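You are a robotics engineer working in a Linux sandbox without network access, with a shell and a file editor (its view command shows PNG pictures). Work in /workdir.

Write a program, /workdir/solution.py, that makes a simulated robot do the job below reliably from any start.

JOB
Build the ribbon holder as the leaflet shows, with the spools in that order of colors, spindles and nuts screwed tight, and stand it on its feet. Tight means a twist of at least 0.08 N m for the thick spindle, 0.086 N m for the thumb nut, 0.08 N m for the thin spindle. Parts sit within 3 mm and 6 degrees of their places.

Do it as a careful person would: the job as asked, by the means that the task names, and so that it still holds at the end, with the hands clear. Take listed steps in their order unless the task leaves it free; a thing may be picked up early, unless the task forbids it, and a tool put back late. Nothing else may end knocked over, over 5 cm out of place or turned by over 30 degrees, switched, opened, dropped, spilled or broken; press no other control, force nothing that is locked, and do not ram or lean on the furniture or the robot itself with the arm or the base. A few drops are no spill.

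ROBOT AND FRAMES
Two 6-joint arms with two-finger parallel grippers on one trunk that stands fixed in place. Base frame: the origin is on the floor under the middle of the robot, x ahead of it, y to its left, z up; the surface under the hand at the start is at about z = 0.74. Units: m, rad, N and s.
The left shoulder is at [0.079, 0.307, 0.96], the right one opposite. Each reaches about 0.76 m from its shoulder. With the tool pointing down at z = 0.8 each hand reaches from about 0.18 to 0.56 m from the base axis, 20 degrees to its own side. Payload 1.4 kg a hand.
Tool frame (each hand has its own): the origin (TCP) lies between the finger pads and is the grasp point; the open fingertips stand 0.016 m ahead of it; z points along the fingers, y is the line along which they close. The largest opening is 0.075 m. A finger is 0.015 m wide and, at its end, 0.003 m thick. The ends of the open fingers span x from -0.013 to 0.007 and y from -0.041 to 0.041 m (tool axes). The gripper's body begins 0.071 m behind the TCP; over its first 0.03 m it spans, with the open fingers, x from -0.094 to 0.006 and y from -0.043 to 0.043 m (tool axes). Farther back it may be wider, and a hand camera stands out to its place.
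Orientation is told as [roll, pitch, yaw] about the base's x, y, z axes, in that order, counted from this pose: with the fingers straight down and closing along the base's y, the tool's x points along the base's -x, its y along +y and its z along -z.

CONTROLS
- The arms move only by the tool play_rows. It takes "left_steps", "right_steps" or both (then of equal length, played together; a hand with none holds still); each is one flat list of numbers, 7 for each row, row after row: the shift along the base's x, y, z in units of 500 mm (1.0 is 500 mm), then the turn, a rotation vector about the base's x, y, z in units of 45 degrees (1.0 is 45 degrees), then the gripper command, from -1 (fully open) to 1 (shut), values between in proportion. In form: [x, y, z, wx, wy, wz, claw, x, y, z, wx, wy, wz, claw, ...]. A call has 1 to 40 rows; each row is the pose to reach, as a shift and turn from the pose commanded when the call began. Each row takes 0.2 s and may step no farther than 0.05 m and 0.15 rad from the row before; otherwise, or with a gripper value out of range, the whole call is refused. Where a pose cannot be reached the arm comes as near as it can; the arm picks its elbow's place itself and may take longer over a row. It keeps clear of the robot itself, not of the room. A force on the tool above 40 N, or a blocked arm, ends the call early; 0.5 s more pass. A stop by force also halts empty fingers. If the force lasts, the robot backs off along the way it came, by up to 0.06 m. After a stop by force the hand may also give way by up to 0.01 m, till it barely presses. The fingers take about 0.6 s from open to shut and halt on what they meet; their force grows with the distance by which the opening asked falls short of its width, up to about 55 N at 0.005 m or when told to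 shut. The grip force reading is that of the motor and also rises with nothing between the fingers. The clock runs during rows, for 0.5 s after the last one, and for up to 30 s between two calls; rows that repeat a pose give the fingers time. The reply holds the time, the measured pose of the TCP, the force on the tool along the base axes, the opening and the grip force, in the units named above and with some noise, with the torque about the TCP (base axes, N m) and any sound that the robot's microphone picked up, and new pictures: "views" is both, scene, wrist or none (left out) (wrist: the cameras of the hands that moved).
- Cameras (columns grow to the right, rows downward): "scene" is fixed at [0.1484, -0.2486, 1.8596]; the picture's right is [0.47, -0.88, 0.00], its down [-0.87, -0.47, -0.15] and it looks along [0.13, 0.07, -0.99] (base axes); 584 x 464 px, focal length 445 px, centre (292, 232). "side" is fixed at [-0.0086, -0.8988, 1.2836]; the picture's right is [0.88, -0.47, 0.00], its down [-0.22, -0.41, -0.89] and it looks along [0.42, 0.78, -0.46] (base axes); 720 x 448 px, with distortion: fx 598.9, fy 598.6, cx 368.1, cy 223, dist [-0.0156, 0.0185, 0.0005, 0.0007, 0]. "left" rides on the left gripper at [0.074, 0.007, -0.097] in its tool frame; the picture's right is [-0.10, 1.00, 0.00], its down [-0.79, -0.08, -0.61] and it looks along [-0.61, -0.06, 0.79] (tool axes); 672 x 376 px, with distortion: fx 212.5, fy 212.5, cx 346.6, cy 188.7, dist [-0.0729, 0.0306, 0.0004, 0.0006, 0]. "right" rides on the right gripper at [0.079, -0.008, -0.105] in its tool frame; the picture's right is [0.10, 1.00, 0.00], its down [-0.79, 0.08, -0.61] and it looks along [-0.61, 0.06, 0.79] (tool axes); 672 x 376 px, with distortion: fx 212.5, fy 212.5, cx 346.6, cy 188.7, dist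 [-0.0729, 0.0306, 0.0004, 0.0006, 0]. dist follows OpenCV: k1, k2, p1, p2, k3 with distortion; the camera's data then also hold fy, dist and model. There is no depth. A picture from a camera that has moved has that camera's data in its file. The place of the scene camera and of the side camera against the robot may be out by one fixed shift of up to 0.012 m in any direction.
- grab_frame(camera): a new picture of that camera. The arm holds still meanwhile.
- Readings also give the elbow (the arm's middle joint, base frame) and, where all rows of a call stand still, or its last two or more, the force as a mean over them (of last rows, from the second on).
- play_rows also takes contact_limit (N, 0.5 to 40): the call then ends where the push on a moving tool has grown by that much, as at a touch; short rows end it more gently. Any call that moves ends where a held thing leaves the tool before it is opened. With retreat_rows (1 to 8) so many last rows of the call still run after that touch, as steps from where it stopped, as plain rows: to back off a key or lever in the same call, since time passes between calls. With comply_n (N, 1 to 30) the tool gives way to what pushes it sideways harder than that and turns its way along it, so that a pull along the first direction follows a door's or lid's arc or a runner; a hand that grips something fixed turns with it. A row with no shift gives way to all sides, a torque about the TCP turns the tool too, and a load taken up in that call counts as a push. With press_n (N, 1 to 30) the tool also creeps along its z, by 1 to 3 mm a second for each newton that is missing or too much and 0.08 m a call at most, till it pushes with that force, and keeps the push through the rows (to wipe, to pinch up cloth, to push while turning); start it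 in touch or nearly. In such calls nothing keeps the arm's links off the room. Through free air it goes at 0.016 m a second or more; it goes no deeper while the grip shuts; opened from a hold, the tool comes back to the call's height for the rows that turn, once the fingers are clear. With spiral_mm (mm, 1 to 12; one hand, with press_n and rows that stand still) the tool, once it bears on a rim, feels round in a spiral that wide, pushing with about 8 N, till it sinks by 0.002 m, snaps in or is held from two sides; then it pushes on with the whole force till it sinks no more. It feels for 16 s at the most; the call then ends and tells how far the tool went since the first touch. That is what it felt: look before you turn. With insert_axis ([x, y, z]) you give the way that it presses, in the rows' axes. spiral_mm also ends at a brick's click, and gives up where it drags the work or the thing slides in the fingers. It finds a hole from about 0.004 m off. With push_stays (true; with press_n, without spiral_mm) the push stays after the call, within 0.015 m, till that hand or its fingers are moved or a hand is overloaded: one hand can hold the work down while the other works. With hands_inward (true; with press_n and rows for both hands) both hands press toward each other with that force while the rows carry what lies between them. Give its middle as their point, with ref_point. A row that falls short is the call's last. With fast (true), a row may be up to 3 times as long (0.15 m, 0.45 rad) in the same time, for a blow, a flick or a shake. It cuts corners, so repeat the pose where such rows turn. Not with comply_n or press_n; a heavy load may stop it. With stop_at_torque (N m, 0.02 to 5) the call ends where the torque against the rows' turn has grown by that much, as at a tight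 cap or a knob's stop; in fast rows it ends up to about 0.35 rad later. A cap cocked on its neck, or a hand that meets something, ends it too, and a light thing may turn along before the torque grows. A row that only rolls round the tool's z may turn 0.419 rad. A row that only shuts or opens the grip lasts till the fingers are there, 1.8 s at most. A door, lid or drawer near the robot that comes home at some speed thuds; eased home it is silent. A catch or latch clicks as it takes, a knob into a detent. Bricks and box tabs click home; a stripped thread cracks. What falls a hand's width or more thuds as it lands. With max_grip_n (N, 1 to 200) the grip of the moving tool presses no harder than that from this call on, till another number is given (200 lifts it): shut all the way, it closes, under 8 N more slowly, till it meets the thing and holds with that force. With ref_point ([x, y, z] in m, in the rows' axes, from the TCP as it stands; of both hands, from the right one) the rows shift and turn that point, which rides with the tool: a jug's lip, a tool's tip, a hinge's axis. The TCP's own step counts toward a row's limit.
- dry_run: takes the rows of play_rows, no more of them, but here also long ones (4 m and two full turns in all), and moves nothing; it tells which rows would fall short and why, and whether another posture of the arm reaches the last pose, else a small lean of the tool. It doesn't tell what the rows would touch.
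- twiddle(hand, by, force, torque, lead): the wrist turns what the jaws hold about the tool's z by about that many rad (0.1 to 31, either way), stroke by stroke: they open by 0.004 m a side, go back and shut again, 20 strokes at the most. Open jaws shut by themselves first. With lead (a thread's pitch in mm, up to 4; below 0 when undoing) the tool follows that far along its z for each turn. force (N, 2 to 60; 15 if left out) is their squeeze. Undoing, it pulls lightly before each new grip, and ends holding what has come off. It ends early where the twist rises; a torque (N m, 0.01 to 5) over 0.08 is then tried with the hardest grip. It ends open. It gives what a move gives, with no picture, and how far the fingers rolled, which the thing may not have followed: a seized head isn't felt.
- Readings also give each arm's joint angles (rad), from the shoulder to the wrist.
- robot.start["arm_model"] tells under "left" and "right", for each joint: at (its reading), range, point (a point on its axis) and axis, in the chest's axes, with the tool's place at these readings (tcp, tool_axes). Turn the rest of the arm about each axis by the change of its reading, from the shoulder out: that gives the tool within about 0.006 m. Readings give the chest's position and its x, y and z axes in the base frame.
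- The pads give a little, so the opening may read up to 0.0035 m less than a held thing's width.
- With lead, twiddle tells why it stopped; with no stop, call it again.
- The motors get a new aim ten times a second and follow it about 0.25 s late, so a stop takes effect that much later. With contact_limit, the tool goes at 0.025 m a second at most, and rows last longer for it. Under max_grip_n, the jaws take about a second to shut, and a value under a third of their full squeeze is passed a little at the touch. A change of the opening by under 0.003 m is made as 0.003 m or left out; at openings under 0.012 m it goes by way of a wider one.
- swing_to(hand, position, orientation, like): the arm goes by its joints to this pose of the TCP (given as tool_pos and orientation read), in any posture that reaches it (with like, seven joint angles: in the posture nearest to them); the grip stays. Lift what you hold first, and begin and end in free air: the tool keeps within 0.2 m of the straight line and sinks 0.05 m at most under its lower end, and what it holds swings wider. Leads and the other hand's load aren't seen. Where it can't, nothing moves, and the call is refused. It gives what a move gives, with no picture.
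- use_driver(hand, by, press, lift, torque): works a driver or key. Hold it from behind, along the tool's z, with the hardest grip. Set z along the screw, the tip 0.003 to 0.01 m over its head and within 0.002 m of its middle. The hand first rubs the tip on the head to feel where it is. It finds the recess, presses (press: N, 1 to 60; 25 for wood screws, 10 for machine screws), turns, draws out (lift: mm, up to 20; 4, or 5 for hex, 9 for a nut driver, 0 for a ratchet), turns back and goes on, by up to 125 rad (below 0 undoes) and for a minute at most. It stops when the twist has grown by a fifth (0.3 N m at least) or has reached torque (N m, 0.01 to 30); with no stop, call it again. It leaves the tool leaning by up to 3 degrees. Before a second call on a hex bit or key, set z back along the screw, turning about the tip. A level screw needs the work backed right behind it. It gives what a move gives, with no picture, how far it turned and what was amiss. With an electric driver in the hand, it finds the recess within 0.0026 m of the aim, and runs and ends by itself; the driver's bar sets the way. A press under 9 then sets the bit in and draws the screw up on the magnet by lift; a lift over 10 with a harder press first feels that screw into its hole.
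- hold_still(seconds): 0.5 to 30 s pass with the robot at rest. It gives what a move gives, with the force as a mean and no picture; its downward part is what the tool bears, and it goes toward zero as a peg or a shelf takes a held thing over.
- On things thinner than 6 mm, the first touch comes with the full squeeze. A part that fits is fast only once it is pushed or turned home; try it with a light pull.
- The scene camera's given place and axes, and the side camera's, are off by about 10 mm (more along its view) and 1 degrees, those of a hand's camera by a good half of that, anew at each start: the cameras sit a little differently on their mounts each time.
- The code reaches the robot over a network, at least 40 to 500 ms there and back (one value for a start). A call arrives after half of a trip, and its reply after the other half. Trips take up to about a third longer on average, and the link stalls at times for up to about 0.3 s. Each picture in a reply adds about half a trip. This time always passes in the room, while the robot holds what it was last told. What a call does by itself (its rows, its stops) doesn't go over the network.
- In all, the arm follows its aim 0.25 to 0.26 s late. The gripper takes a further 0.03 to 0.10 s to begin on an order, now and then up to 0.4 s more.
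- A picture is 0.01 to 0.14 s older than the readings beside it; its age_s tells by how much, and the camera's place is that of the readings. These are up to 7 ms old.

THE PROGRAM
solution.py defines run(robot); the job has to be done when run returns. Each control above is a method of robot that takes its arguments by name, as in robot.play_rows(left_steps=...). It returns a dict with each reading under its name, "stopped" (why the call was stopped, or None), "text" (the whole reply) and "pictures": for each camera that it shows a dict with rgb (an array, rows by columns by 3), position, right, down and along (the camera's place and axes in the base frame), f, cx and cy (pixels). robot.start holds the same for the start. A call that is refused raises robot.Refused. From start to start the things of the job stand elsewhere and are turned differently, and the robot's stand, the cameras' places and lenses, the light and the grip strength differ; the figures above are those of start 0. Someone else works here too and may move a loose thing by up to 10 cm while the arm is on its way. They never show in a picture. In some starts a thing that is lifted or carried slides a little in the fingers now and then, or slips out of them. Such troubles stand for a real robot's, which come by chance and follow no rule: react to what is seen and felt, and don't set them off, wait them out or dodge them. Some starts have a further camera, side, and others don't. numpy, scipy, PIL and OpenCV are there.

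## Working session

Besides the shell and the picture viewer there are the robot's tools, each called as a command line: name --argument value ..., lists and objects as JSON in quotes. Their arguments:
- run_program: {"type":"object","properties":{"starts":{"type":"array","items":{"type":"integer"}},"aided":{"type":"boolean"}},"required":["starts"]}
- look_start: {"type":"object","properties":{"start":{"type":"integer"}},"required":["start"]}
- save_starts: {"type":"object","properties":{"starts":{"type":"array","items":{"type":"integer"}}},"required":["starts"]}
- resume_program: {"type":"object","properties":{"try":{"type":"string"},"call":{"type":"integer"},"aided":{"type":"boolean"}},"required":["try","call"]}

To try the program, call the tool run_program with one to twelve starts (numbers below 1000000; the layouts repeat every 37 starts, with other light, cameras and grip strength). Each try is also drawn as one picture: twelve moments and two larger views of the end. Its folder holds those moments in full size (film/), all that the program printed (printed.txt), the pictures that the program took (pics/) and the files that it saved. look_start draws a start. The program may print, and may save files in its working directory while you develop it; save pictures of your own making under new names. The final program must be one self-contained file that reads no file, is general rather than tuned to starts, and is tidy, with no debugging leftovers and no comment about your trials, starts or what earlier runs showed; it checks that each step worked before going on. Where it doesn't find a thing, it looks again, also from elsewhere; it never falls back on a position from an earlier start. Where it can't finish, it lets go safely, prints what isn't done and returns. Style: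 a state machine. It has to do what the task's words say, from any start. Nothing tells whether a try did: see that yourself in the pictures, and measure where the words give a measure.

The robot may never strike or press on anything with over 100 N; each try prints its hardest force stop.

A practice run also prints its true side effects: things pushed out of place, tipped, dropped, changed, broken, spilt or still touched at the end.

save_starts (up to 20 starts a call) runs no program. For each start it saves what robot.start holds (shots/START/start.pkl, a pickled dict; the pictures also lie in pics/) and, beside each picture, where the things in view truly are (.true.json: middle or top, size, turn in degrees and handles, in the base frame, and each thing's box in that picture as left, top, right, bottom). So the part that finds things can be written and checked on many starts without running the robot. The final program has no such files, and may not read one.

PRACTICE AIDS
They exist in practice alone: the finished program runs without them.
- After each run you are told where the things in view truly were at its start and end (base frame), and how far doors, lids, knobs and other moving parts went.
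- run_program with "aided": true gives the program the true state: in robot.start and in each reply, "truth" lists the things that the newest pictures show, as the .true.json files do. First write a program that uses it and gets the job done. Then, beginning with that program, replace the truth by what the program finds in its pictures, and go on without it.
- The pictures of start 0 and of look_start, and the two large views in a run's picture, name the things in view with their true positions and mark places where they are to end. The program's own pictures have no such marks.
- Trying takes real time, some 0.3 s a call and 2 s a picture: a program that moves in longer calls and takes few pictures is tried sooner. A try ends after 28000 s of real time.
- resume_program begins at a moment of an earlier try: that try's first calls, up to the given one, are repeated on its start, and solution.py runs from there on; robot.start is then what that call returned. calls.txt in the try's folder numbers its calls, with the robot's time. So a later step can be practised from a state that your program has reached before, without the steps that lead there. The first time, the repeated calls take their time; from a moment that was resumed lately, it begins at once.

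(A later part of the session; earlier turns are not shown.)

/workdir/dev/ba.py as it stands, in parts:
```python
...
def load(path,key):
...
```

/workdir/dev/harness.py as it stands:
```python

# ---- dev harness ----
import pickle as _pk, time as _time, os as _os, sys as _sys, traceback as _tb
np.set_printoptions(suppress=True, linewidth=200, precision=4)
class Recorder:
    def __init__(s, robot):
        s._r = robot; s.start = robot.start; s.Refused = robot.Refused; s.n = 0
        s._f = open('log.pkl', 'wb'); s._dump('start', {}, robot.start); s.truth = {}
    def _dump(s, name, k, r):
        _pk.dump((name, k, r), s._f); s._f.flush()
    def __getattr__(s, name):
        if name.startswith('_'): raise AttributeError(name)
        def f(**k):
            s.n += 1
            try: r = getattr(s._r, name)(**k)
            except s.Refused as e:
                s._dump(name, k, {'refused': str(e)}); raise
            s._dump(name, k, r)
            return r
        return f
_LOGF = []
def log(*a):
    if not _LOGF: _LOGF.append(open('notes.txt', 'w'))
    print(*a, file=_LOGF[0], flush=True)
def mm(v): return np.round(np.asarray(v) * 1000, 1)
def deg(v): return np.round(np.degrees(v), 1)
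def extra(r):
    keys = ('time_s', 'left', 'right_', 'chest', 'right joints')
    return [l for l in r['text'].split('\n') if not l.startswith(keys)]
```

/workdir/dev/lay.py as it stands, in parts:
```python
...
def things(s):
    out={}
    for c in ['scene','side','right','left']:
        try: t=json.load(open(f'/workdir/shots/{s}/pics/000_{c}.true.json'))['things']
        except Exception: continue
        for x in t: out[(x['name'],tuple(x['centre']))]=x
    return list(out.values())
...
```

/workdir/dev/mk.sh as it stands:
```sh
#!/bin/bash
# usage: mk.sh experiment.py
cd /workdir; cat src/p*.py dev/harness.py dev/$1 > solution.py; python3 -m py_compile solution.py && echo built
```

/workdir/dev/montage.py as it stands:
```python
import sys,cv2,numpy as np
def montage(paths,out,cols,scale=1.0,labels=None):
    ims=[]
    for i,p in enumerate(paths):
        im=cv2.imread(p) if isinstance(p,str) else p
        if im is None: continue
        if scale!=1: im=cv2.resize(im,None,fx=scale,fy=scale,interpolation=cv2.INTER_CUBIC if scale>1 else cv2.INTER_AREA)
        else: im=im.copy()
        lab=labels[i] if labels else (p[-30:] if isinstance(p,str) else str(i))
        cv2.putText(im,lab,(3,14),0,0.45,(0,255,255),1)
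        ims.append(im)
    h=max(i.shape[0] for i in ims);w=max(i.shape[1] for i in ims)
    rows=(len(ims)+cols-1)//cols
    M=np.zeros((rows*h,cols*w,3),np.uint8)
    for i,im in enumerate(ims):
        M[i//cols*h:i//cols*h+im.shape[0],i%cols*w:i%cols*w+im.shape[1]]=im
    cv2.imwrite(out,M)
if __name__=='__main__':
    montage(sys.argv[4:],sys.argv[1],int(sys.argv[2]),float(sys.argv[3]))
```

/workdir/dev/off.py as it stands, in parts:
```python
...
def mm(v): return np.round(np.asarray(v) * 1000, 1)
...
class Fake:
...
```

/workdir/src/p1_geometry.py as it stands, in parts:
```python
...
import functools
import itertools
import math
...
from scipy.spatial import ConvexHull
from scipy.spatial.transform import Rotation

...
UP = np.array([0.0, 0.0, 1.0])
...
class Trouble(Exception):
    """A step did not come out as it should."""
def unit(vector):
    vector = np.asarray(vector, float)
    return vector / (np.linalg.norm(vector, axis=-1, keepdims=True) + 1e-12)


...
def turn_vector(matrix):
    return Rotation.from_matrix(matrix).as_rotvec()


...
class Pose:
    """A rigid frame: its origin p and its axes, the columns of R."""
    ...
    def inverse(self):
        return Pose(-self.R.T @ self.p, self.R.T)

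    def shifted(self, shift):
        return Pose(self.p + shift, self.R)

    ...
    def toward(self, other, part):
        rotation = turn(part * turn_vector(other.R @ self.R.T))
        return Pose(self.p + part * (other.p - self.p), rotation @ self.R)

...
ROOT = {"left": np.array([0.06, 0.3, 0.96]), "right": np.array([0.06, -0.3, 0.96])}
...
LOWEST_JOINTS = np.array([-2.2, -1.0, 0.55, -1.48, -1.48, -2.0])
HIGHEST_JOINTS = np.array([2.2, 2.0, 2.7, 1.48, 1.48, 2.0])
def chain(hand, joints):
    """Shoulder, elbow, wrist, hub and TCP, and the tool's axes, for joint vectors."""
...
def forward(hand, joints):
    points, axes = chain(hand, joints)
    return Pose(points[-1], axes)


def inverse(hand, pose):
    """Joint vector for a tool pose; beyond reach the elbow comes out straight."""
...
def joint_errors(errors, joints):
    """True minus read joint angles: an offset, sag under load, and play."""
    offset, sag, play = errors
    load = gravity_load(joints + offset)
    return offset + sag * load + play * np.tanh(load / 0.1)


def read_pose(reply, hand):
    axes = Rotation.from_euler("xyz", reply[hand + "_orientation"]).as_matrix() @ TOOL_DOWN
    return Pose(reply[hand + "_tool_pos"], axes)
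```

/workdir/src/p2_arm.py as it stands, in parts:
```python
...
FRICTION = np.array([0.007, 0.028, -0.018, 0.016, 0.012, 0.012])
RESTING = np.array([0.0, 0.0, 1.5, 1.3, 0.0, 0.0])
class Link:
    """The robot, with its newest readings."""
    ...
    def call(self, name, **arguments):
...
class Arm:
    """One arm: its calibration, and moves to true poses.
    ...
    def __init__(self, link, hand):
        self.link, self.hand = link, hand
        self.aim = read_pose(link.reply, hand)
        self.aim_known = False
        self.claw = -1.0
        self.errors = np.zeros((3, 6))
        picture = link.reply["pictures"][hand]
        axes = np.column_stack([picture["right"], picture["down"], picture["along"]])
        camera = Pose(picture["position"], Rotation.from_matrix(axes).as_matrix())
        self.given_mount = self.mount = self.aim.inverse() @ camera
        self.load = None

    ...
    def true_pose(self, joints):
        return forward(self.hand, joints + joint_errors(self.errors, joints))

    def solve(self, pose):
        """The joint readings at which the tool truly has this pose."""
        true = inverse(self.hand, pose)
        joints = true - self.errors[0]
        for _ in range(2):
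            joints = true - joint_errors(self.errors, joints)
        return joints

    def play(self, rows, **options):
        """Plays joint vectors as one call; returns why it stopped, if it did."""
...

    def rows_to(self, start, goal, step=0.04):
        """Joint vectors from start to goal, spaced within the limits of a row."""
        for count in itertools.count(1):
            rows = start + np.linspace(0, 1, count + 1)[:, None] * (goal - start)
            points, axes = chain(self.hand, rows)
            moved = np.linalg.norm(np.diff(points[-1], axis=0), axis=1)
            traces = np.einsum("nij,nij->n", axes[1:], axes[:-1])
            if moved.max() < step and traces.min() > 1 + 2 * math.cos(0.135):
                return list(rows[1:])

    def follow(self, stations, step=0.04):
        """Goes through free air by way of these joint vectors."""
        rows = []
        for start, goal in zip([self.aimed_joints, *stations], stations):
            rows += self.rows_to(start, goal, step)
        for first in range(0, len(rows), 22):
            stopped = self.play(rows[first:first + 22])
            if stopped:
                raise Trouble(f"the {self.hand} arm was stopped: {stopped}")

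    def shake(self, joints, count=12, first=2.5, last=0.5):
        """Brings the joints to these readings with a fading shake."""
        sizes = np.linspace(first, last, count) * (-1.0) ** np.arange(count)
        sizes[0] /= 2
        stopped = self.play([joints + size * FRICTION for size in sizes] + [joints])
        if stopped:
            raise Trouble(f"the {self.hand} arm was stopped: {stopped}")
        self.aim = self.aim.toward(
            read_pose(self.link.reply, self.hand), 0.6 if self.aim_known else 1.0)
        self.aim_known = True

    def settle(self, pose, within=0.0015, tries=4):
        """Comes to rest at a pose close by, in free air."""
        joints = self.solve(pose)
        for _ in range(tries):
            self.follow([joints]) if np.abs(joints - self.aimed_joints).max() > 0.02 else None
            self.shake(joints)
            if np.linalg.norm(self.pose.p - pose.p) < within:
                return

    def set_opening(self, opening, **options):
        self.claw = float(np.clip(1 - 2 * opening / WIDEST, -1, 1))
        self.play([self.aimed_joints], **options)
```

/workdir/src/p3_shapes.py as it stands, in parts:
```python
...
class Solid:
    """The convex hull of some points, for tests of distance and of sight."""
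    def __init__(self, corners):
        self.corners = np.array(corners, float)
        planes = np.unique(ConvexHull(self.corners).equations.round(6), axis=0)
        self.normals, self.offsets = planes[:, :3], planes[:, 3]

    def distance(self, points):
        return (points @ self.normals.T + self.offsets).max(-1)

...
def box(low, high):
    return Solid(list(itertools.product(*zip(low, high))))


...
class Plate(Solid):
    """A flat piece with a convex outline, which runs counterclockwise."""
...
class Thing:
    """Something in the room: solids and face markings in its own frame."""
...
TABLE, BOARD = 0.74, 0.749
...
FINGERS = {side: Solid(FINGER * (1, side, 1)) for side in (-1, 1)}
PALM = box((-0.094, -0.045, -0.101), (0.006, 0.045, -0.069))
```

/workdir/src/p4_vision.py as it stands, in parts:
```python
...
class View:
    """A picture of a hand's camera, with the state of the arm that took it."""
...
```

View /tmp/m.png

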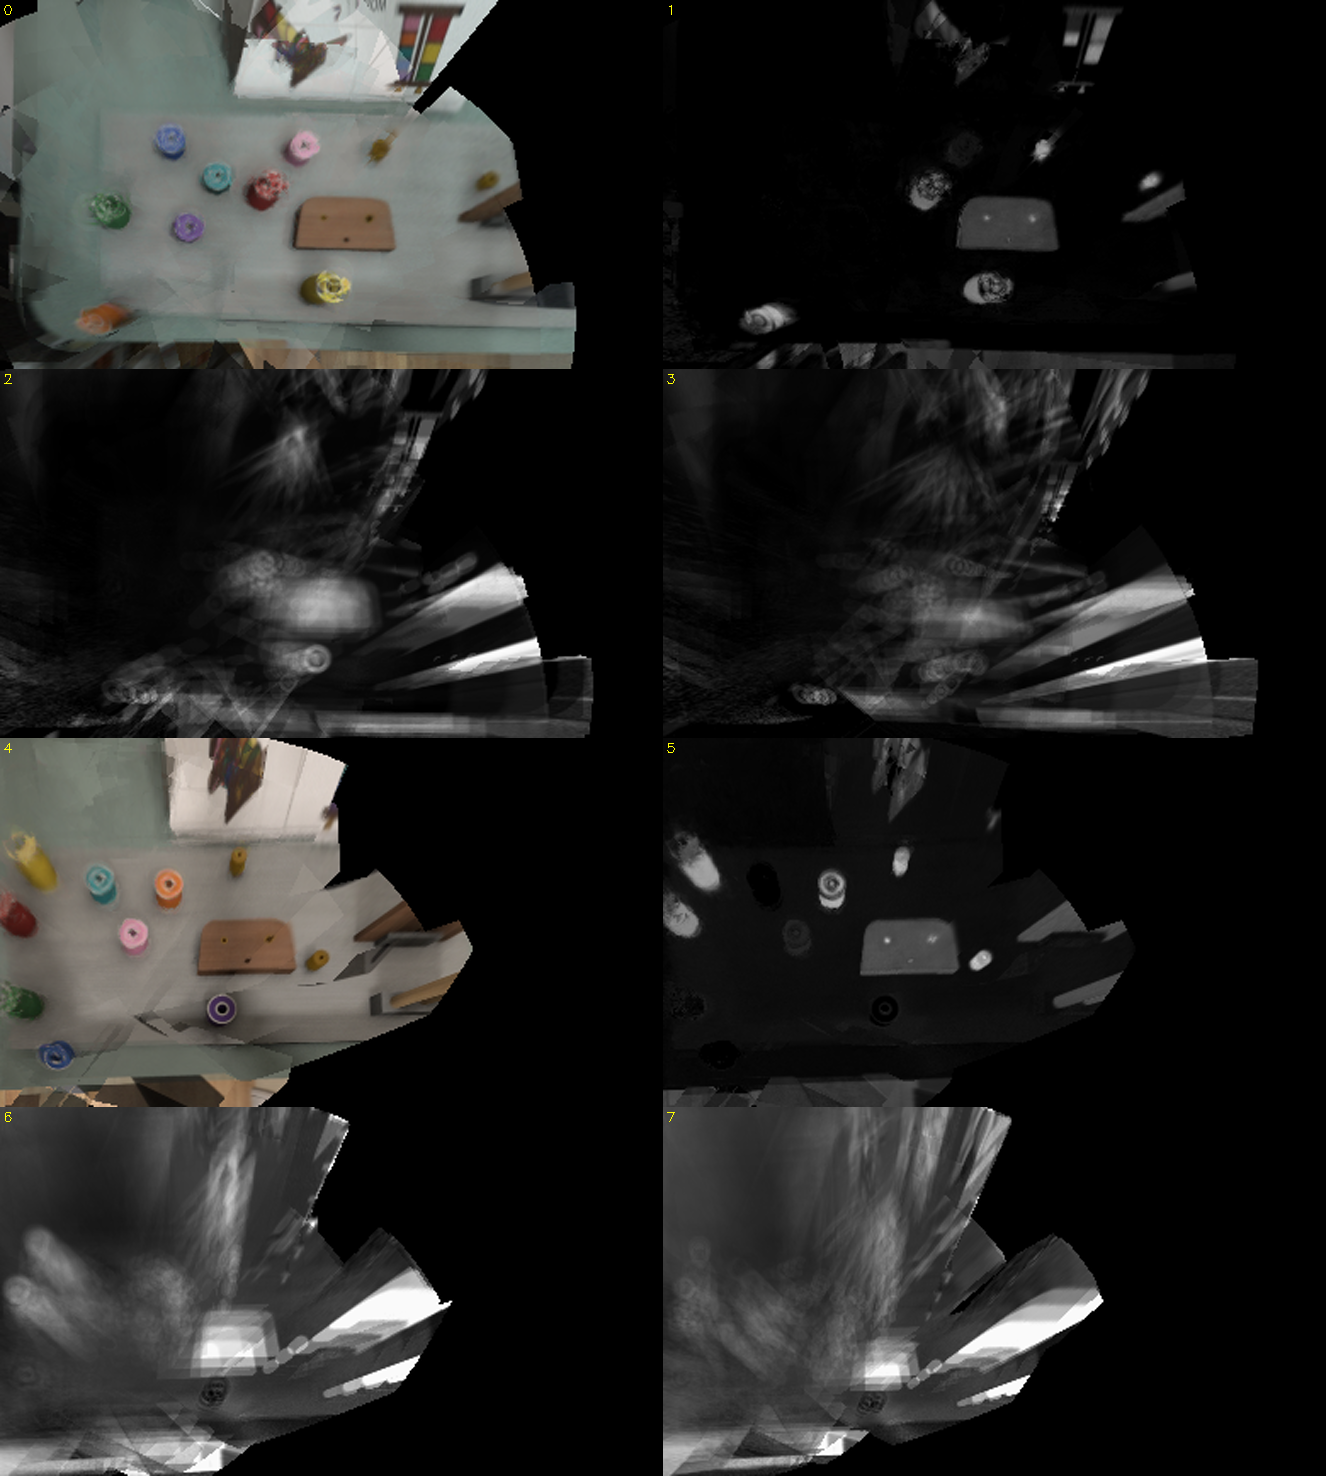

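```bash
cd /workdir/src && python3 - <<'E'
s=open('p3_shapes.py').read()
s=s.replace('''        planes = np.unique(ConvexHull(self.corners).equations.round(6), axis=0)
        self.normals, self.offsets = planes[:, :3], planes[:, 3]
''','''        self.hull = ConvexHull(self.corners)
        planes = np.unique(self.hull.equations.round(6), axis=0)
        self.normals, self.offsets = planes[:, :3], planes[:, 3]
        self.middle = self.corners.mean(0)
        self.reach = np.linalg.norm(self.corners - self.middle, axis=1).max()

    @functools.lru_cache(maxsize=64)
    def skin(self, spacing):
        """Points spread over the surface, the corners among them."""
        shares = np.linspace(0, 1, 2 + int(4 * self.reach / spacing))
        mixes = np.array([(a, b, 1 - a - b) for a in shares for b in shares if a + b < 1.001])
        points = (mixes @ self.corners[self.hull.simplices]).reshape(-1, 3)
        kept = np.unique((points / spacing).round(), axis=0, return_index=True)[1]
        return np.vstack([self.corners, points[kept]])
''')
open('p3_shapes.py','w').write(s)
s=open('p2_arm.py').read()
s=s.replace('''    def shake(self, joints, count=12, first=2.5, last=0.5):
        """Brings the joints to these readings with a fading shake."""
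        sizes = np.linspace(first, last, count) * (-1.0) ** np.arange(count)
        sizes[0] /= 2
        stopped = self.play([joints + size * FRICTION for size in sizes] + [joints])
        if stopped:
            raise Trouble(f"the {self.hand} arm was stopped: {stopped}")
        self.aim = self.aim.toward(
            read_pose(self.link.reply, self.hand), 0.6 if self.aim_known else 1.0)
        self.aim_known = True
''','''    def shake(self, path, fading=10, free=True, **options):
        """Follows joint vectors with a shake that fades out at the last of them.

        Where the hand ends `free` of contact, its readings correct the aim.
        """
        rows = [*path, *[path[-1]] * fading]
        sizes = np.concatenate([np.full(len(path), 2.5), np.linspace(2.5, 0.8, fading)])
        sizes *= (-1.0) ** np.arange(len(rows))
        sizes[0] /= 2
        rows = [joints + size * FRICTION for joints, size in zip(rows, sizes)] + [path[-1]]
        for first in range(0, len(rows), 40):
            stopped = self.play(rows[first:first + 40], **options)
            if stopped:
                raise Trouble(f"the {self.hand} arm was stopped: {stopped}")
        if free:
            self.aim = self.aim.toward(
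                read_pose(self.link.reply, self.hand), 0.6 if self.aim_known else 1.0)
            self.aim_known = True

    def line(self, goal, step):
        """Joint vectors along the straight way from the pose aimed at to another."""
        start = self.true_pose(self.aimed_joints)
        length = max(np.linalg.norm(goal.p - start.p),
                     0.15 * np.linalg.norm(turn_vector(goal.R @ start.R.T)))
        count = max(1, math.ceil(length / step))
        return [self.solve(start.toward(goal, part / count)) for part in range(1, count + 1)]

    def slide(self, goal, step=0.005, **options):
        """Goes straight to a pose, shaking on the way so as to keep to the line."""
        self.shake(self.line(goal, step), **options)
''')
a=s.index('    def settle(');b=s.index('    def set_opening')
s=s[:a]+'''    def settle(self, goal, within=0.001, tries=4, **options):
        """Comes to rest at a pose close by, in free air."""
        for _ in range(tries):
            self.slide(goal, 0.008, **options)
            if np.linalg.norm(self.pose.p - goal.p) < within:
                return

    def look(self):
        """The picture of the last call, if it took one, or else a new one."""
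        pictures = self.link.reply.get("pictures") or {}
        if self.hand not in pictures:
            pictures = self.link.call("grab_frame", camera=self.hand)["pictures"]
        return View(self, pictures[self.hand])

'''+s[b:]
open('p2_arm.py','w').write(s)
E
cat > p6_scene.py <<'E'

# ---------------------------------------------------------------------------
# The scene, and ways through it
# ---------------------------------------------------------------------------

BOARD_HALF = np.array([0.19, 0.44])
RACK_X, RACK_Y = -0.125, {"thick": -0.26, "thin": -0.31, "rail": -0.36}
ROOM = Thing("room", [box((-1, -2, 0), (2, 2, TABLE)), box((-0.3, -0.42, 0), (0.125, 0.42, 0.92)),
                      box((-0.1, -0.06, 0), (0.08, 0.06, 2))], pose=Pose())


def make_board(pose):
    """The board with its two racks and, behind it, the space of the leaflet."""
    outline = [BOARD_HALF * signs for signs in ((-1, -1), (1, -1), (1, 1), (-1, 1))]
    board = Thing("board", [Plate(outline, TABLE - BOARD, 0)], pose=pose)
    board.plain_solids = [
        box((-0.142, -0.385, 0), (-0.108, -0.235, 0.014)),
        box((-0.012, -0.355, 0), (0.022, -0.245, 0.017)),
        Solid([(x, y, z) for y in (-0.5, 0.5)
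               for x, z in ((0.205, -0.01), (0.36, 0.25), (0.36, 0.8), (0.6, 0.8), (0.6, -0.01))])]
    return board


def arm_points(arm, joints, opening):
    """Centres and radii of spheres that cover a hand, its load and its forearm."""
    joints = joints + joint_errors(arm.errors, joints)
    (_, elbow, wrist, hub, tcp), axes = chain(arm.hand, joints)
    tool = Pose(tcp, axes)
    skin = [finger.skin(0.008) + (0, side * opening / 2, 0) for side, finger in FINGERS.items()]
    skin.append(PALM.skin(0.014))
    if arm.load:
        skin += [arm.held(solid.skin(0.01)) for solid in arm.load.all_solids]
    camera = arm.mount((0, 0, -0.008))
    groups = [(tool(np.vstack(skin)), 0.0), (tool([camera]), 0.024),
              (tool(np.linspace(camera, (-0.01, 0, -0.12), 4)), 0.015),
              (np.linspace(tool((-0.044, 0, -0.12)), hub, 2), 0.045),
              (np.array([hub, wrist, hub + 0.04 * unit(wrist - elbow)]), 0.05),
              (np.linspace(wrist, elbow, 5), 0.045)]
    return (np.vstack([points for points, _ in groups]),
            np.concatenate([np.full(len(points), radius) for points, radius in groups]))


class Scene:
    """What is known of the things on the table."""

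    def __init__(self, arms):
        self.arms, self.things, self.board = arms, {}, None

    def standing(self, *but):
        """The things that are neither in a hand nor excepted."""
        held = [arm.load for arm in self.arms]
        return [thing for thing in self.things.values() if thing not in but and thing not in held]

    def clearance(self, arm, joints, opening=None, but=()):
        """The least gap between an arm and anything else, counted up to 0.05 m."""
        points, radii = arm_points(arm, joints, arm.opening if opening is None else opening)
        gap = 0.05
        low, high = points.min(0) - 0.1, points.max(0) + 0.1
        for thing in [ROOM, *([self.board] if self.board else []), *self.standing(*but)]:
            local = None
            for solid in thing.all_solids:
                middle = thing.pose(solid.middle)
                if np.linalg.norm(middle - middle.clip(low, high)) < solid.reach:
                    local = thing.pose.inverse()(points) if local is None else local
                    gap = min(gap, (solid.distance(local) - radii).min())
        for other in self.arms:
            if other is not arm and np.linalg.norm(other.pose.p - points[0]) < 0.5:
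                theirs, sizes = arm_points(other, other.joints, other.opening)
                mine, theirs = (np.vstack([np.column_stack(both)[:-16:6], np.column_stack(both)[-16:]])
                                for both in ((points, radii), (theirs, sizes)))
                gaps = cdist(mine[:, :3], theirs[:, :3]) - mine[:, 3:] - theirs[:, 3]
                gap = min(gap, gaps.min() - 0.005)
        return float(gap)

    def route(self, arm, goal, but=()):
        """Stations of a clear way from where an arm is to some joint readings."""
        start = arm.aimed_joints
        margins = [min(0.025, self.clearance(arm, end, but=but) - 0.003) for end in (start, goal)]
        ends = [forward(arm.hand, end).p for end in (start, goal)]

        def clear(first, second):
            for joints in arm.rows_to(first, second, 0.02):
                place = forward(arm.hand, joints).p
                need = min([0.025] + [margin + 0.15 * max(0, np.linalg.norm(place - end) - 0.03)
                                      for margin, end in zip(margins, ends)])
                if self.clearance(arm, joints, but=but) < need:
                    return False
            return True

        def escapes(joints):
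            pose = forward(arm.hand, joints)
            raised = [inverse(arm.hand, pose.shifted(rise * UP)).clip(LOWEST_JOINTS, HIGHEST_JOINTS)
                      for rise in (0.04, 0.09, 0.15)]
            drawn_in = [np.array([joints[0], *(q + part * (RESTING - q))[1:4], *joints[4:]])
                        for q, part in ((raised[0], 0.4), (raised[1], 1.0))]
            return [joints, *raised, *drawn_in, drawn_in[1] * (1, 1, 1, 1, 0, 0)]

        nodes = escapes(start) + escapes(goal)[::-1]
        queue, done = [(0.0, [0])], set()
        while queue:
            length, path = heapq.heappop(queue)
            if path[-1] in done or (len(path) > 1 and not clear(nodes[path[-2]], nodes[path[-1]])):
                continue
            if path[-1] == len(nodes) - 1:
                return [nodes[index] for index in path[1:]]
            done.add(path[-1])
            for index, node in enumerate(nodes):
                step = np.linalg.norm((node - nodes[path[-1]]) * (1, 1, 1, 0.6, 0.6, 0.3))
                heapq.heappush(queue, (length + step + 0.05, path + [index]))
        raise Trouble(f"there is no clear way for the {arm.hand} arm")

    def travel(self, arm, goal, but=()):
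        """Takes an arm through free air to a pose or to joint readings."""
        joints = arm.solve(goal) if isinstance(goal, Pose) else goal
        arm.follow(self.route(arm, joints, but), 0.03 if arm.load else 0.04)

    def view_from(self, arm, goal):
        self.travel(arm, goal)
        arm.shake([arm.aimed_joints], views="wrist")
        return arm.look()

    def park(self, arm):
        self.travel(arm, RESTING + (0.5 * np.sign(ROOT[arm.hand][1]), 0, 0, 0, 0, 0))
E
sed -i 's/^import itertools/import heapq\nimport itertools/; s/^from scipy.spatial.transform import Rotation/from scipy.spatial.distance import cdist\nfrom scipy.spatial.transform import Rotation/; /^from scipy.optimize/d' p1_geometry.py
sed -i 's/        self.load = None/        self.load = self.held = None/' p2_arm.py
cd ../dev && cat > x2.py <<'E'
LOOKOUTS = np.array([(-0.7, 0.25, 1.6, 1.3, 0.1, 0.3), (-0.35, 0.45, 1.3, 1.3, -0.2, -0.9), (0.0, -0.1, 1.85, 1.3, 0.0, 0.0),
                     (0.1, 0.55, 1.1, 1.35, 0.2, 1.2), (0.5, 0.2, 1.65, 0.95, 0.0, -0.3), (0.6, 0.55, 1.05, 1.45, -0.3, -1.0), (0.95, 0.45, 1.3, 1.1, -0.15, 0.0)])
def run(robot):
    link=Link(Recorder(robot));arms=[Arm(link,h) for h in('left','right')];S=Scene(arms);V=[]
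    for a in arms: S.park(a);a.shake([a.aimed_joints])
    for a in arms:
        sg=np.array([-1,1,1,1,-1,-1]) if a.hand=='left' else 1
        for q in LOOKOUTS:
            V.append(S.view_from(a,q*sg));log(a.hand,a.pose.p,mm(a.joints-q*sg))
        S.park(a)
E
./mk.sh x2.py; python3 - <<'E'
import sys;sys.path.insert(0,'/workdir/dev')
from off import *
exec(open('/workdir/dev/x2.py').read())
link=Link(Fake(pickle.load(open('/workdir/shots/0/start.pkl','rb'))));arms=[Arm(link,h) for h in('left','right')];S=Scene(arms);a=arms[1]
for q in LOOKOUTS:
    t0=time.time();c=S.clearance(a,q);t1=time.time();P,r=arm_points(a,q,0.075);print(forward('right',q).p,c,len(P),(P[:,2]-r).min(),(P[:,0]+r).max(),t1-t0)
t0=time.time();print(S.route(a,LOOKOUTS[-1]),time.time()-t0)
E
```

```text
built
[ 0.282  -0.4918  0.9655] 0.05 679 0.945511423917088 0.3981236096352538 0.014839649200439453
[ 0.4183 -0.4316  0.9678] 0.05 679 0.9485978531497709 0.5170267091117015 0.0006771087646484375
[ 0.2836 -0.3     0.9947] 0.05 679 0.9781596024784937 0.4021093645596237 0.0006320476531982422
[ 0.4829 -0.2504  0.9806] 0.05 679 0.9609586579406634 0.5646118337120338 0.0006580352783203125
[ 0.3869 -0.1362  0.9684] 0.05 679 0.9470722171983146 0.46657896275083693 0.0006034374237060547
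[ 0.3851 -0.0609  0.9929] 0.05 679 0.9722974571667307 0.48182893707345537 0.0010466575622558594
[0.28   0.0504 0.9721] 0.05 679 0.9491085197695104 0.3735614641826225 0.0010519027709960938
[array([ 0.95,  0.45,  1.3 ,  1.1 , -0.15,  0.  ])] 0.0853738784790039
```

run_program --starts '[1,3,8,11,14,55]' --aided true

```text
start 1: the program crashed; ended at 81 s after 31 calls; force stops 0; side effects: none; picture: runs/009_start1/film.png
truly, at the start (base frame, m): threaded end panel middle [0.531, -0.114, 0.755], turned -90.0 degrees; broad ribbon spool middle [0.467, 0.049, 0.765], turned 80.0 degrees; broad ribbon spool middle [0.62, 0.205, 0.765], turned 12.0 degrees; broad ribbon spool middle [0.61, 0.048, 0.765], turned -25.0 degrees; narrow ribbon spool middle [0.358, -0.18, 0.759], turned 75.0 degrees; narrow ribbon spool middle [0.36, 0.094, 0.759], turned -147.0 degrees; narrow ribbon spool middle [0.515, 0.339, 0.756], turned 8.0 degrees; narrow ribbon spool middle [0.537, 0.256, 0.759], turned -99.0 degrees; narrow ribbon spool middle [0.348, 0.281, 0.757], turned -178.0 degrees; cross rail middle [0.422, -0.474, 0.815], turned -90.0 degrees; plain end panel middle [0.552, -0.414, 0.794], turned -90.0 degrees; thick spindle middle [0.422, -0.374, 0.822], turned -90.0 degrees; thumb nut middle [0.464, -0.306, 0.757], turned 132.0 degrees; thin spindle middle [0.422, -0.424, 0.822], turned -90.0 degrees; thumb nut middle [0.672, -0.141, 0.757], turned 46.0 degrees; ribbon holder project board middle [0.546, -0.114, 0.752], turned -90.0 degrees
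truly, at the end (base frame, m): threaded end panel middle [0.531, -0.114, 0.755], turned -90.0 degrees; broad ribbon spool middle [0.467, 0.049, 0.765], turned 80.0 degrees; broad ribbon spool middle [0.62, 0.205, 0.765], turned 12.0 degrees; broad ribbon spool middle [0.61, 0.048, 0.765], turned -25.0 degrees; narrow ribbon spool middle [0.358, -0.18, 0.759], turned 75.0 degrees; narrow ribbon spool middle [0.36, 0.094, 0.759], turned -147.0 degrees; narrow ribbon spool middle [0.515, 0.339, 0.756], turned 8.0 degrees; narrow ribbon spool middle [0.537, 0.256, 0.759], turned -99.0 degrees; narrow ribbon spool middle [0.348, 0.281, 0.757], turned -178.0 degrees; cross rail middle [0.422, -0.474, 0.815], turned -90.0 degrees; plain end panel middle [0.552, -0.414, 0.794], turned -90.0 degrees; thick spindle middle [0.422, -0.374, 0.822], turned -90.0 degrees; thumb nut middle [0.464, -0.306, 0.757], turned 132.0 degrees; thin spindle middle [0.422, -0.424, 0.822], turned -90.0 degrees; thumb nut middle [0.672, -0.141, 0.757], turned 46.0 degrees; ribbon holder project board middle [0.546, -0.114, 0.752], turned -90.0 degrees
Traceback (most recent call last):
  File "solution.py", line 221, in call
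    reply = getattr(self.robot, name)(**arguments)
  File "solution.py", line 1042, in f
    try: r = getattr(s._r, name)(**k)
             ~~~~~~~~~~~~~~~~~~~^^^^^
Refused: row 3 steps farther than a row can; nothing moved

The above exception was the direct cause of the following exception:

Traceback (most recent call last):
  File "solution.py", line 1065, in run
    V.append(S.view_from(a,q*sg));log(a.hand,a.pose.p,mm(a.joints-q*sg))
             ~~~~~~~~~~~^^^^^^^^
  File "solution.py", line 1023, in view_from
    arm.shake([arm.aimed_joints], views="wrist")
    ~~~~~~~~~^^^^^^^^^^^^^^^^^^^^^^^^^^^^^^^^^^^
  File "solution.py", line 327, in shake
    stopped = self.play(rows[first:first + 40], **options)
  File "solution.py", line 286, in play
    reply = self.link.call(
  File "solution.py", line 223, in call
    raise Trouble(f"{name} was refused: {refusal}") from refusal
<run_path>.Trouble: play_rows was refused: row 3 steps farther than a row can; nothing moved

start 3: the program crashed; ended at 85 s after 31 calls; force stops 0; side effects: none; picture: runs/009_start3/film.png
truly, at the start (base frame, m): threaded end panel middle [0.48, 0.088, 0.755], turned -91.0 degrees; broad ribbon spool middle [0.296, 0.289, 0.763], turned -30.0 degrees; broad ribbon spool middle [0.437, 0.229, 0.765], turned -107.0 degrees; broad ribbon spool middle [0.638, 0.235, 0.765], turned 128.0 degrees; narrow ribbon spool middle [0.318, 0.127, 0.759], turned 36.0 degrees; narrow ribbon spool middle [0.39, 0.51, 0.759], turned -117.0 degrees; narrow ribbon spool middle [0.63, 0.354, 0.759], turned -14.0 degrees; narrow ribbon spool middle [0.388, 0.312, 0.759], turned 97.0 degrees; narrow ribbon spool middle [0.543, 0.279, 0.759], turned -140.0 degrees; cross rail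 middle [0.365, -0.271, 0.815], turned -91.0 degrees; plain end panel middle [0.496, -0.212, 0.794], turned -91.0 degrees; thick spindle middle [0.366, -0.171, 0.822], turned -91.0 degrees; thumb nut middle [0.422, -0.228, 0.757], turned -26.0 degrees; thin spindle middle [0.366, -0.221, 0.822], turned -91.0 degrees; thumb nut middle [0.291, -0.237, 0.751], turned 126.0 degrees; ribbon holder project board middle [0.495, 0.088, 0.752], turned -91.0 degrees
truly, at the end (base frame, m): threaded end panel middle [0.48, 0.088, 0.755], turned -91.0 degrees; broad ribbon spool middle [0.296, 0.289, 0.763], turned -30.0 degrees; broad ribbon spool middle [0.437, 0.229, 0.765], turned -107.0 degrees; broad ribbon spool middle [0.638, 0.235, 0.765], turned 128.0 degrees; narrow ribbon spool middle [0.318, 0.127, 0.759], turned 36.0 degrees; narrow ribbon spool middle [0.39, 0.51, 0.759], turned -117.0 degrees; narrow ribbon spool middle [0.63, 0.354, 0.759], turned -14.0 degrees; narrow ribbon spool middle [0.388, 0.312, 0.759], turned 97.0 degrees; narrow ribbon spool middle [0.543, 0.279, 0.759], turned -140.0 degrees; cross rail middle [0.365, -0.271, 0.815], turned -91.0 degrees; plain end panel middle [0.496, -0.212, 0.794], turned -91.0 degrees; thick spindle middle [0.366, -0.171, 0.822], turned -91.0 degrees; thumb nut middle [0.422, -0.228, 0.757], turned -26.0 degrees; thin spindle middle [0.366, -0.221, 0.822], turned -91.0 degrees; thumb nut middle [0.291, -0.237, 0.751], turned 126.0 degrees; ribbon holder project board middle [0.495, 0.088, 0.752], turned -91.0 degrees
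Traceback (most recent call last):
  File "solution.py", line 221, in call
    reply = getattr(self.robot, name)(**arguments)
  File "solution.py", line 1042, in f
    try: r = getattr(s._r, name)(**k)
             ~~~~~~~~~~~~~~~~~~~^^^^^
Refused: row 3 steps farther than a row can; nothing moved

The above exception was the direct cause of the following exception:

Traceback (most recent call last):
  File "solution.py", line 1065, in run
    V.append(S.view_from(a,q*sg));log(a.hand,a.pose.p,mm(a.joints-q*sg))
             ~~~~~~~~~~~^^^^^^^^
  File "solution.py", line 1023, in view_from
    arm.shake([arm.aimed_joints], views="wrist")
    ~~~~~~~~~^^^^^^^^^^^^^^^^^^^^^^^^^^^^^^^^^^^
  File "solution.py", line 327, in shake
    stopped = self.play(rows[first:first + 40], **options)
  File "solution.py", line 286, in play
    reply = self.link.call(
  File "solution.py", line 223, in call
    raise Trouble(f"{name} was refused: {refusal}") from refusal
<run_path>.Trouble: play_rows was refused: row 3 steps farther than a row can; nothing moved

start 8: the program crashed; ended at 83 s after 31 calls; force stops 0; side effects: none; picture: runs/009_start8/film.png
truly, at the start (base frame, m): threaded end panel middle [0.537, 0.069, 0.755], turned -91.0 degrees; broad ribbon spool middle [0.589, 0.364, 0.765], turned -166.0 degrees; broad ribbon spool middle [0.63, 0.057, 0.765], turned -180.0 degrees; broad ribbon spool middle [0.474, 0.214, 0.765], turned 2.0 degrees; narrow ribbon spool middle [0.676, 0.28, 0.759], turned 131.0 degrees; narrow ribbon spool middle [0.388, 0.151, 0.759], turned 87.0 degrees; narrow ribbon spool middle [0.701, 0.114, 0.759], turned 165.0 degrees; narrow ribbon spool middle [0.374, 0.371, 0.759], turned 164.0 degrees; narrow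 ribbon spool middle [0.449, 0.352, 0.759], turned 7.0 degrees; cross rail middle [0.422, -0.29, 0.815], turned -91.0 degrees; plain end panel middle [0.553, -0.232, 0.794], turned -91.0 degrees; thick spindle middle [0.423, -0.19, 0.822], turned -91.0 degrees; thumb nut middle [0.469, -0.379, 0.752], turned -20.0 degrees; thin spindle middle [0.422, -0.24, 0.822], turned -91.0 degrees; thumb nut middle [0.336, -0.052, 0.748], turned 17.0 degrees; ribbon holder project board middle [0.552, 0.068, 0.752], turned -91.0 degrees
truly, at the end (base frame, m): threaded end panel middle [0.537, 0.069, 0.755], turned -91.0 degrees; broad ribbon spool middle [0.589, 0.364, 0.765], turned -166.0 degrees; broad ribbon spool middle [0.63, 0.057, 0.765], turned -180.0 degrees; broad ribbon spool middle [0.474, 0.214, 0.765], turned 2.0 degrees; narrow ribbon spool middle [0.676, 0.28, 0.759], turned 131.0 degrees; narrow ribbon spool middle [0.388, 0.151, 0.759], turned 87.0 degrees; narrow ribbon spool middle [0.701, 0.114, 0.759], turned 165.0 degrees; narrow ribbon spool middle [0.374, 0.371, 0.759], turned 164.0 degrees; narrow ribbon spool middle [0.449, 0.352, 0.759], turned 7.0 degrees; cross rail middle [0.422, -0.29, 0.815], turned -91.0 degrees; plain end panel middle [0.553, -0.232, 0.794], turned -91.0 degrees; thick spindle middle [0.423, -0.19, 0.822], turned -91.0 degrees; thumb nut middle [0.469, -0.379, 0.752], turned -20.0 degrees; thin spindle middle [0.422, -0.24, 0.822], turned -91.0 degrees; thumb nut middle [0.336, -0.052, 0.748], turned 17.0 degrees; ribbon holder project board middle [0.552, 0.068, 0.752], turned -91.0 degrees
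Traceback (most recent call last):
  File "solution.py", line 221, in call
    reply = getattr(self.robot, name)(**arguments)
  File "solution.py", line 1042, in f
    try: r = getattr(s._r, name)(**k)
             ~~~~~~~~~~~~~~~~~~~^^^^^
Refused: row 3 steps farther than a row can; nothing moved

The above exception was the direct cause of the following exception:

Traceback (most recent call last):
  File "solution.py", line 1065, in run
    V.append(S.view_from(a,q*sg));log(a.hand,a.pose.p,mm(a.joints-q*sg))
             ~~~~~~~~~~~^^^^^^^^
  File "solution.py", line 1023, in view_from
    arm.shake([arm.aimed_joints], views="wrist")
    ~~~~~~~~~^^^^^^^^^^^^^^^^^^^^^^^^^^^^^^^^^^^
  File "solution.py", line 327, in shake
    stopped = self.play(rows[first:first + 40], **options)
  File "solution.py", line 286, in play
    reply = self.link.call(
  File "solution.py", line 223, in call
    raise Trouble(f"{name} was refused: {refusal}") from refusal
<run_path>.Trouble: play_rows was refused: row 3 steps farther than a row can; nothing moved

start 11: the program crashed; ended at 83 s after 31 calls; force stops 0; side effects: none; picture: runs/009_start11/film.png
truly, at the start (base frame, m): threaded end panel middle [0.417, -0.192, 0.755], turned -88.0 degrees; broad ribbon spool middle [0.498, 0.033, 0.765], turned -7.0 degrees; broad ribbon spool middle [0.311, -0.156, 0.765], turned -95.0 degrees; broad ribbon spool middle [0.548, 0.128, 0.765], turned 19.0 degrees; narrow ribbon spool middle [0.568, -0.186, 0.759], turned -153.0 degrees; narrow ribbon spool middle [0.365, -0.042, 0.759], turned 1.0 degrees; narrow ribbon spool middle [0.496, 0.211, 0.759], turned 15.0 degrees; narrow ribbon spool middle [0.259, 0.084, 0.759], turned -53.0 degrees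; narrow ribbon spool middle [0.272, -0.014, 0.759], turned -34.0 degrees; cross rail middle [0.322, -0.557, 0.815], turned -88.0 degrees; plain end panel middle [0.45, -0.491, 0.794], turned -88.0 degrees; thick spindle middle [0.318, -0.457, 0.822], turned -88.0 degrees; thumb nut middle [0.415, -0.545, 0.757], turned 79.0 degrees; thin spindle middle [0.32, -0.507, 0.822], turned -88.0 degrees; thumb nut middle [0.286, -0.355, 0.757], turned -173.0 degrees; ribbon holder project board middle [0.432, -0.192, 0.752], turned -88.0 degrees
truly, at the end (base frame, m): threaded end panel middle [0.417, -0.192, 0.755], turned -88.0 degrees; broad ribbon spool middle [0.498, 0.033, 0.765], turned -7.0 degrees; broad ribbon spool middle [0.311, -0.156, 0.765], turned -95.0 degrees; broad ribbon spool middle [0.548, 0.128, 0.765], turned 19.0 degrees; narrow ribbon spool middle [0.568, -0.186, 0.759], turned -153.0 degrees; narrow ribbon spool middle [0.365, -0.042, 0.759], turned 1.0 degrees; narrow ribbon spool middle [0.496, 0.211, 0.759], turned 15.0 degrees; narrow ribbon spool middle [0.259, 0.084, 0.759], turned -53.0 degrees; narrow ribbon spool middle [0.272, -0.014, 0.759], turned -34.0 degrees; cross rail middle [0.322, -0.557, 0.815], turned -88.0 degrees; plain end panel middle [0.45, -0.491, 0.794], turned -88.0 degrees; thick spindle middle [0.318, -0.457, 0.822], turned -88.0 degrees; thumb nut middle [0.415, -0.545, 0.757], turned 79.0 degrees; thin spindle middle [0.32, -0.507, 0.822], turned -88.0 degrees; thumb nut middle [0.286, -0.355, 0.757], turned -173.0 degrees; ribbon holder project board middle [0.432, -0.192, 0.752], turned -88.0 degrees
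Traceback (most recent call last):
  File "solution.py", line 221, in call
    reply = getattr(self.robot, name)(**arguments)
  File "solution.py", line 1042, in f
    try: r = getattr(s._r, name)(**k)
             ~~~~~~~~~~~~~~~~~~~^^^^^
Refused: row 3 steps farther than a row can; nothing moved

The above exception was the direct cause of the following exception:

Traceback (most recent call last):
  File "solution.py", line 1065, in run
    V.append(S.view_from(a,q*sg));log(a.hand,a.pose.p,mm(a.joints-q*sg))
             ~~~~~~~~~~~^^^^^^^^
  File "solution.py", line 1023, in view_from
    arm.shake([arm.aimed_joints], views="wrist")
    ~~~~~~~~~^^^^^^^^^^^^^^^^^^^^^^^^^^^^^^^^^^^
  File "solution.py", line 327, in shake
    stopped = self.play(rows[first:first + 40], **options)
  File "solution.py", line 286, in play
    reply = self.link.call(
  File "solution.py", line 223, in call
    raise Trouble(f"{name} was refused: {refusal}") from refusal
<run_path>.Trouble: play_rows was refused: row 3 steps farther than a row can; nothing moved

start 14: the program crashed; ended at 87 s after 31 calls; force stops 0; side effects: none; picture: runs/009_start14/film.png
truly, at the start (base frame, m): threaded end panel middle [0.518, 0.045, 0.755], turned -88.0 degrees; broad ribbon spool middle [0.353, 0.47, 0.765], turned -33.0 degrees; broad ribbon spool middle [0.53, 0.284, 0.765], turned -53.0 degrees; broad ribbon spool middle [0.531, 0.457, 0.765], turned 36.0 degrees; narrow ribbon spool middle [0.356, 0.156, 0.759], turned -138.0 degrees; narrow ribbon spool middle [0.618, 0.429, 0.759], turned 154.0 degrees; narrow ribbon spool middle [0.662, 0.07, 0.759], turned 81.0 degrees; narrow ribbon spool middle [0.527, 0.185, 0.759], turned -99.0 degrees; narrow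 ribbon spool middle [0.623, 0.263, 0.759], turned -51.0 degrees; cross rail middle [0.418, -0.318, 0.815], turned -88.0 degrees; plain end panel middle [0.546, -0.254, 0.794], turned -88.0 degrees; thick spindle middle [0.415, -0.218, 0.822], turned -88.0 degrees; thumb nut middle [0.56, -0.126, 0.757], turned 44.0 degrees; thin spindle middle [0.417, -0.268, 0.822], turned -88.0 degrees; thumb nut middle [0.64, 0.172, 0.757], turned -174.0 degrees; ribbon holder project board middle [0.533, 0.046, 0.752], turned -88.0 degrees
truly, at the end (base frame, m): threaded end panel middle [0.518, 0.045, 0.755], turned -88.0 degrees; broad ribbon spool middle [0.353, 0.47, 0.765], turned -33.0 degrees; broad ribbon spool middle [0.53, 0.284, 0.765], turned -53.0 degrees; broad ribbon spool middle [0.531, 0.457, 0.765], turned 36.0 degrees; narrow ribbon spool middle [0.356, 0.156, 0.759], turned -138.0 degrees; narrow ribbon spool middle [0.618, 0.429, 0.759], turned 154.0 degrees; narrow ribbon spool middle [0.662, 0.07, 0.759], turned 81.0 degrees; narrow ribbon spool middle [0.527, 0.185, 0.759], turned -99.0 degrees; narrow ribbon spool middle [0.623, 0.263, 0.759], turned -51.0 degrees; cross rail middle [0.418, -0.318, 0.815], turned -88.0 degrees; plain end panel middle [0.546, -0.254, 0.794], turned -88.0 degrees; thick spindle middle [0.415, -0.218, 0.822], turned -88.0 degrees; thumb nut middle [0.56, -0.126, 0.757], turned 44.0 degrees; thin spindle middle [0.417, -0.268, 0.822], turned -88.0 degrees; thumb nut middle [0.64, 0.172, 0.757], turned -174.0 degrees; ribbon holder project board middle [0.533, 0.046, 0.752], turned -88.0 degrees
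Traceback (most recent call last):
  File "solution.py", line 221, in call
    reply = getattr(self.robot, name)(**arguments)
  File "solution.py", line 1042, in f
    try: r = getattr(s._r, name)(**k)
             ~~~~~~~~~~~~~~~~~~~^^^^^
Refused: row 3 steps farther than a row can; nothing moved

The above exception was the direct cause of the following exception:

Traceback (most recent call last):
  File "solution.py", line 1065, in run
    V.append(S.view_from(a,q*sg));log(a.hand,a.pose.p,mm(a.joints-q*sg))
             ~~~~~~~~~~~^^^^^^^^
  File "solution.py", line 1023, in view_from
    arm.shake([arm.aimed_joints], views="wrist")
    ~~~~~~~~~^^^^^^^^^^^^^^^^^^^^^^^^^^^^^^^^^^^
  File "solution.py", line 327, in shake
    stopped = self.play(rows[first:first + 40], **options)
  File "solution.py", line 286, in play
    reply = self.link.call(
  File "solution.py", line 223, in call
    raise Trouble(f"{name} was refused: {refusal}") from refusal
<run_path>.Trouble: play_rows was refused: row 3 steps farther than a row can; nothing moved

start 55: the program crashed; ended at 93 s after 31 calls; force stops 0; side effects: none; picture: runs/009_start55/film.png
truly, at the start (base frame, m): threaded end panel middle [0.367, 0.042, 0.755], turned -93.0 degrees; broad ribbon spool middle [0.459, 0.437, 0.765], turned -46.0 degrees; broad ribbon spool middle [0.493, 0.219, 0.765], turned 55.0 degrees; broad ribbon spool middle [0.445, 0.311, 0.765], turned 11.0 degrees; narrow ribbon spool middle [0.205, -0.011, 0.759], turned -118.0 degrees; narrow ribbon spool middle [0.276, 0.37, 0.759], turned 121.0 degrees; narrow ribbon spool middle [0.356, 0.205, 0.759], turned 169.0 degrees; narrow ribbon spool middle [0.245, 0.264, 0.759], turned 20.0 degrees; narrow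 ribbon spool middle [0.362, 0.418, 0.759], turned 42.0 degrees; cross rail middle [0.238, -0.312, 0.815], turned -93.0 degrees; plain end panel middle [0.371, -0.259, 0.794], turned -93.0 degrees; thick spindle middle [0.244, -0.212, 0.822], turned -93.0 degrees; thumb nut middle [0.269, 0.132, 0.757], turned 15.0 degrees; thin spindle middle [0.239, -0.252, 0.822], turned -93.0 degrees; thumb nut middle [0.531, 0.077, 0.757], turned -37.0 degrees; ribbon holder project board middle [0.382, 0.041, 0.752], turned -93.0 degrees
truly, at the end (base frame, m): threaded end panel middle [0.367, 0.042, 0.755], turned -93.0 degrees; broad ribbon spool middle [0.459, 0.437, 0.765], turned -46.0 degrees; broad ribbon spool middle [0.493, 0.219, 0.765], turned 55.0 degrees; broad ribbon spool middle [0.445, 0.311, 0.765], turned 11.0 degrees; narrow ribbon spool middle [0.205, -0.011, 0.759], turned -118.0 degrees; narrow ribbon spool middle [0.276, 0.37, 0.759], turned 121.0 degrees; narrow ribbon spool middle [0.356, 0.205, 0.759], turned 169.0 degrees; narrow ribbon spool middle [0.245, 0.264, 0.759], turned 20.0 degrees; narrow ribbon spool middle [0.362, 0.418, 0.759], turned 42.0 degrees; cross rail middle [0.238, -0.312, 0.815], turned -93.0 degrees; plain end panel middle [0.371, -0.259, 0.794], turned -93.0 degrees; thick spindle middle [0.244, -0.212, 0.822], turned -93.0 degrees; thumb nut middle [0.269, 0.132, 0.757], turned 15.0 degrees; thin spindle middle [0.239, -0.252, 0.822], turned -93.0 degrees; thumb nut middle [0.531, 0.077, 0.757], turned -37.0 degrees; ribbon holder project board middle [0.382, 0.041, 0.752], turned -93.0 degrees
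Traceback (most recent call last):
  File "solution.py", line 221, in call
    reply = getattr(self.robot, name)(**arguments)
  File "solution.py", line 1042, in f
    try: r = getattr(s._r, name)(**k)
             ~~~~~~~~~~~~~~~~~~~^^^^^
Refused: row 3 steps farther than a row can; nothing moved

The above exception was the direct cause of the following exception:

Traceback (most recent call last):
  File "solution.py", line 1065, in run
    V.append(S.view_from(a,q*sg));log(a.hand,a.pose.p,mm(a.joints-q*sg))
             ~~~~~~~~~~~^^^^^^^^
  File "solution.py", line 1023, in view_from
    arm.shake([arm.aimed_joints], views="wrist")
    ~~~~~~~~~^^^^^^^^^^^^^^^^^^^^^^^^^^^^^^^^^^^
  File "solution.py", line 327, in shake
    stopped = self.play(rows[first:first + 40], **options)
  File "solution.py", line 286, in play
    reply = self.link.call(
  File "solution.py", line 223, in call
    raise Trouble(f"{name} was refused: {refusal}") from refusal
<run_path>.Trouble: play_rows was refused: row 3 steps farther than a row can; nothing moved
```

```bash
cd /workdir/src && python3 - <<'E'
s=open('p2_arm.py').read()
a=s.index('    def rows_to(');b=s.index('    def follow')
s=s[:a]+'''    def playable(self, rows, step=0.048):
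        """Whether each row is near enough to the one before it."""
        points, axes = chain(self.hand, rows)
        moved = np.linalg.norm(np.diff(points[-1], axis=0), axis=1)
        traces = np.einsum("nij,nij->n", axes[1:], axes[:-1])
        return moved.max() < step and traces.min() > 1 + 2 * math.cos(0.145)

    def rows_to(self, start, goal, step=0.04):
        """Joint vectors from start to goal, spaced within the limits of a row."""
        for count in itertools.count(1):
            rows = np.linspace(start, goal, count + 1)
            if self.playable(rows, step):
                return list(rows[1:])

'''+s[b:]
a=s.index('        rows = [*path, *[path[-1]] * fading]');b=s.index('        for first in range(0, len(rows), 40)')
s=s[:a]+'''        middles = np.array([self.aimed_joints, *path, *[path[-1]] * (fading + 1)])
        sizes = np.array([0, 1.3, *[2.5] * (len(path) - 1), *np.linspace(2.5, 0.8, fading), 0])
        signs = (-1.0) ** np.arange(len(sizes))
        for most in np.arange(2.5, 0, -0.1):
            rows = middles + np.outer(np.minimum(sizes, most) * signs, FRICTION)
            if self.playable(rows):
                break
        rows = rows[1:]
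'''+s[b:]
open('p2_arm.py','w').write(s)
E
cd ../dev && cat >> harness.py <<'E'
def run(robot):
    try: experiment(Recorder(robot))
    except Exception as e:
        log(_tb.format_exc()); print('EXC', repr(e)[:200])
E
sed -i 's/^def run(robot):/def experiment(robot):/; s/Recorder(robot)/robot/' x2.py; ./mk.sh x2.py
```

```text
built
```

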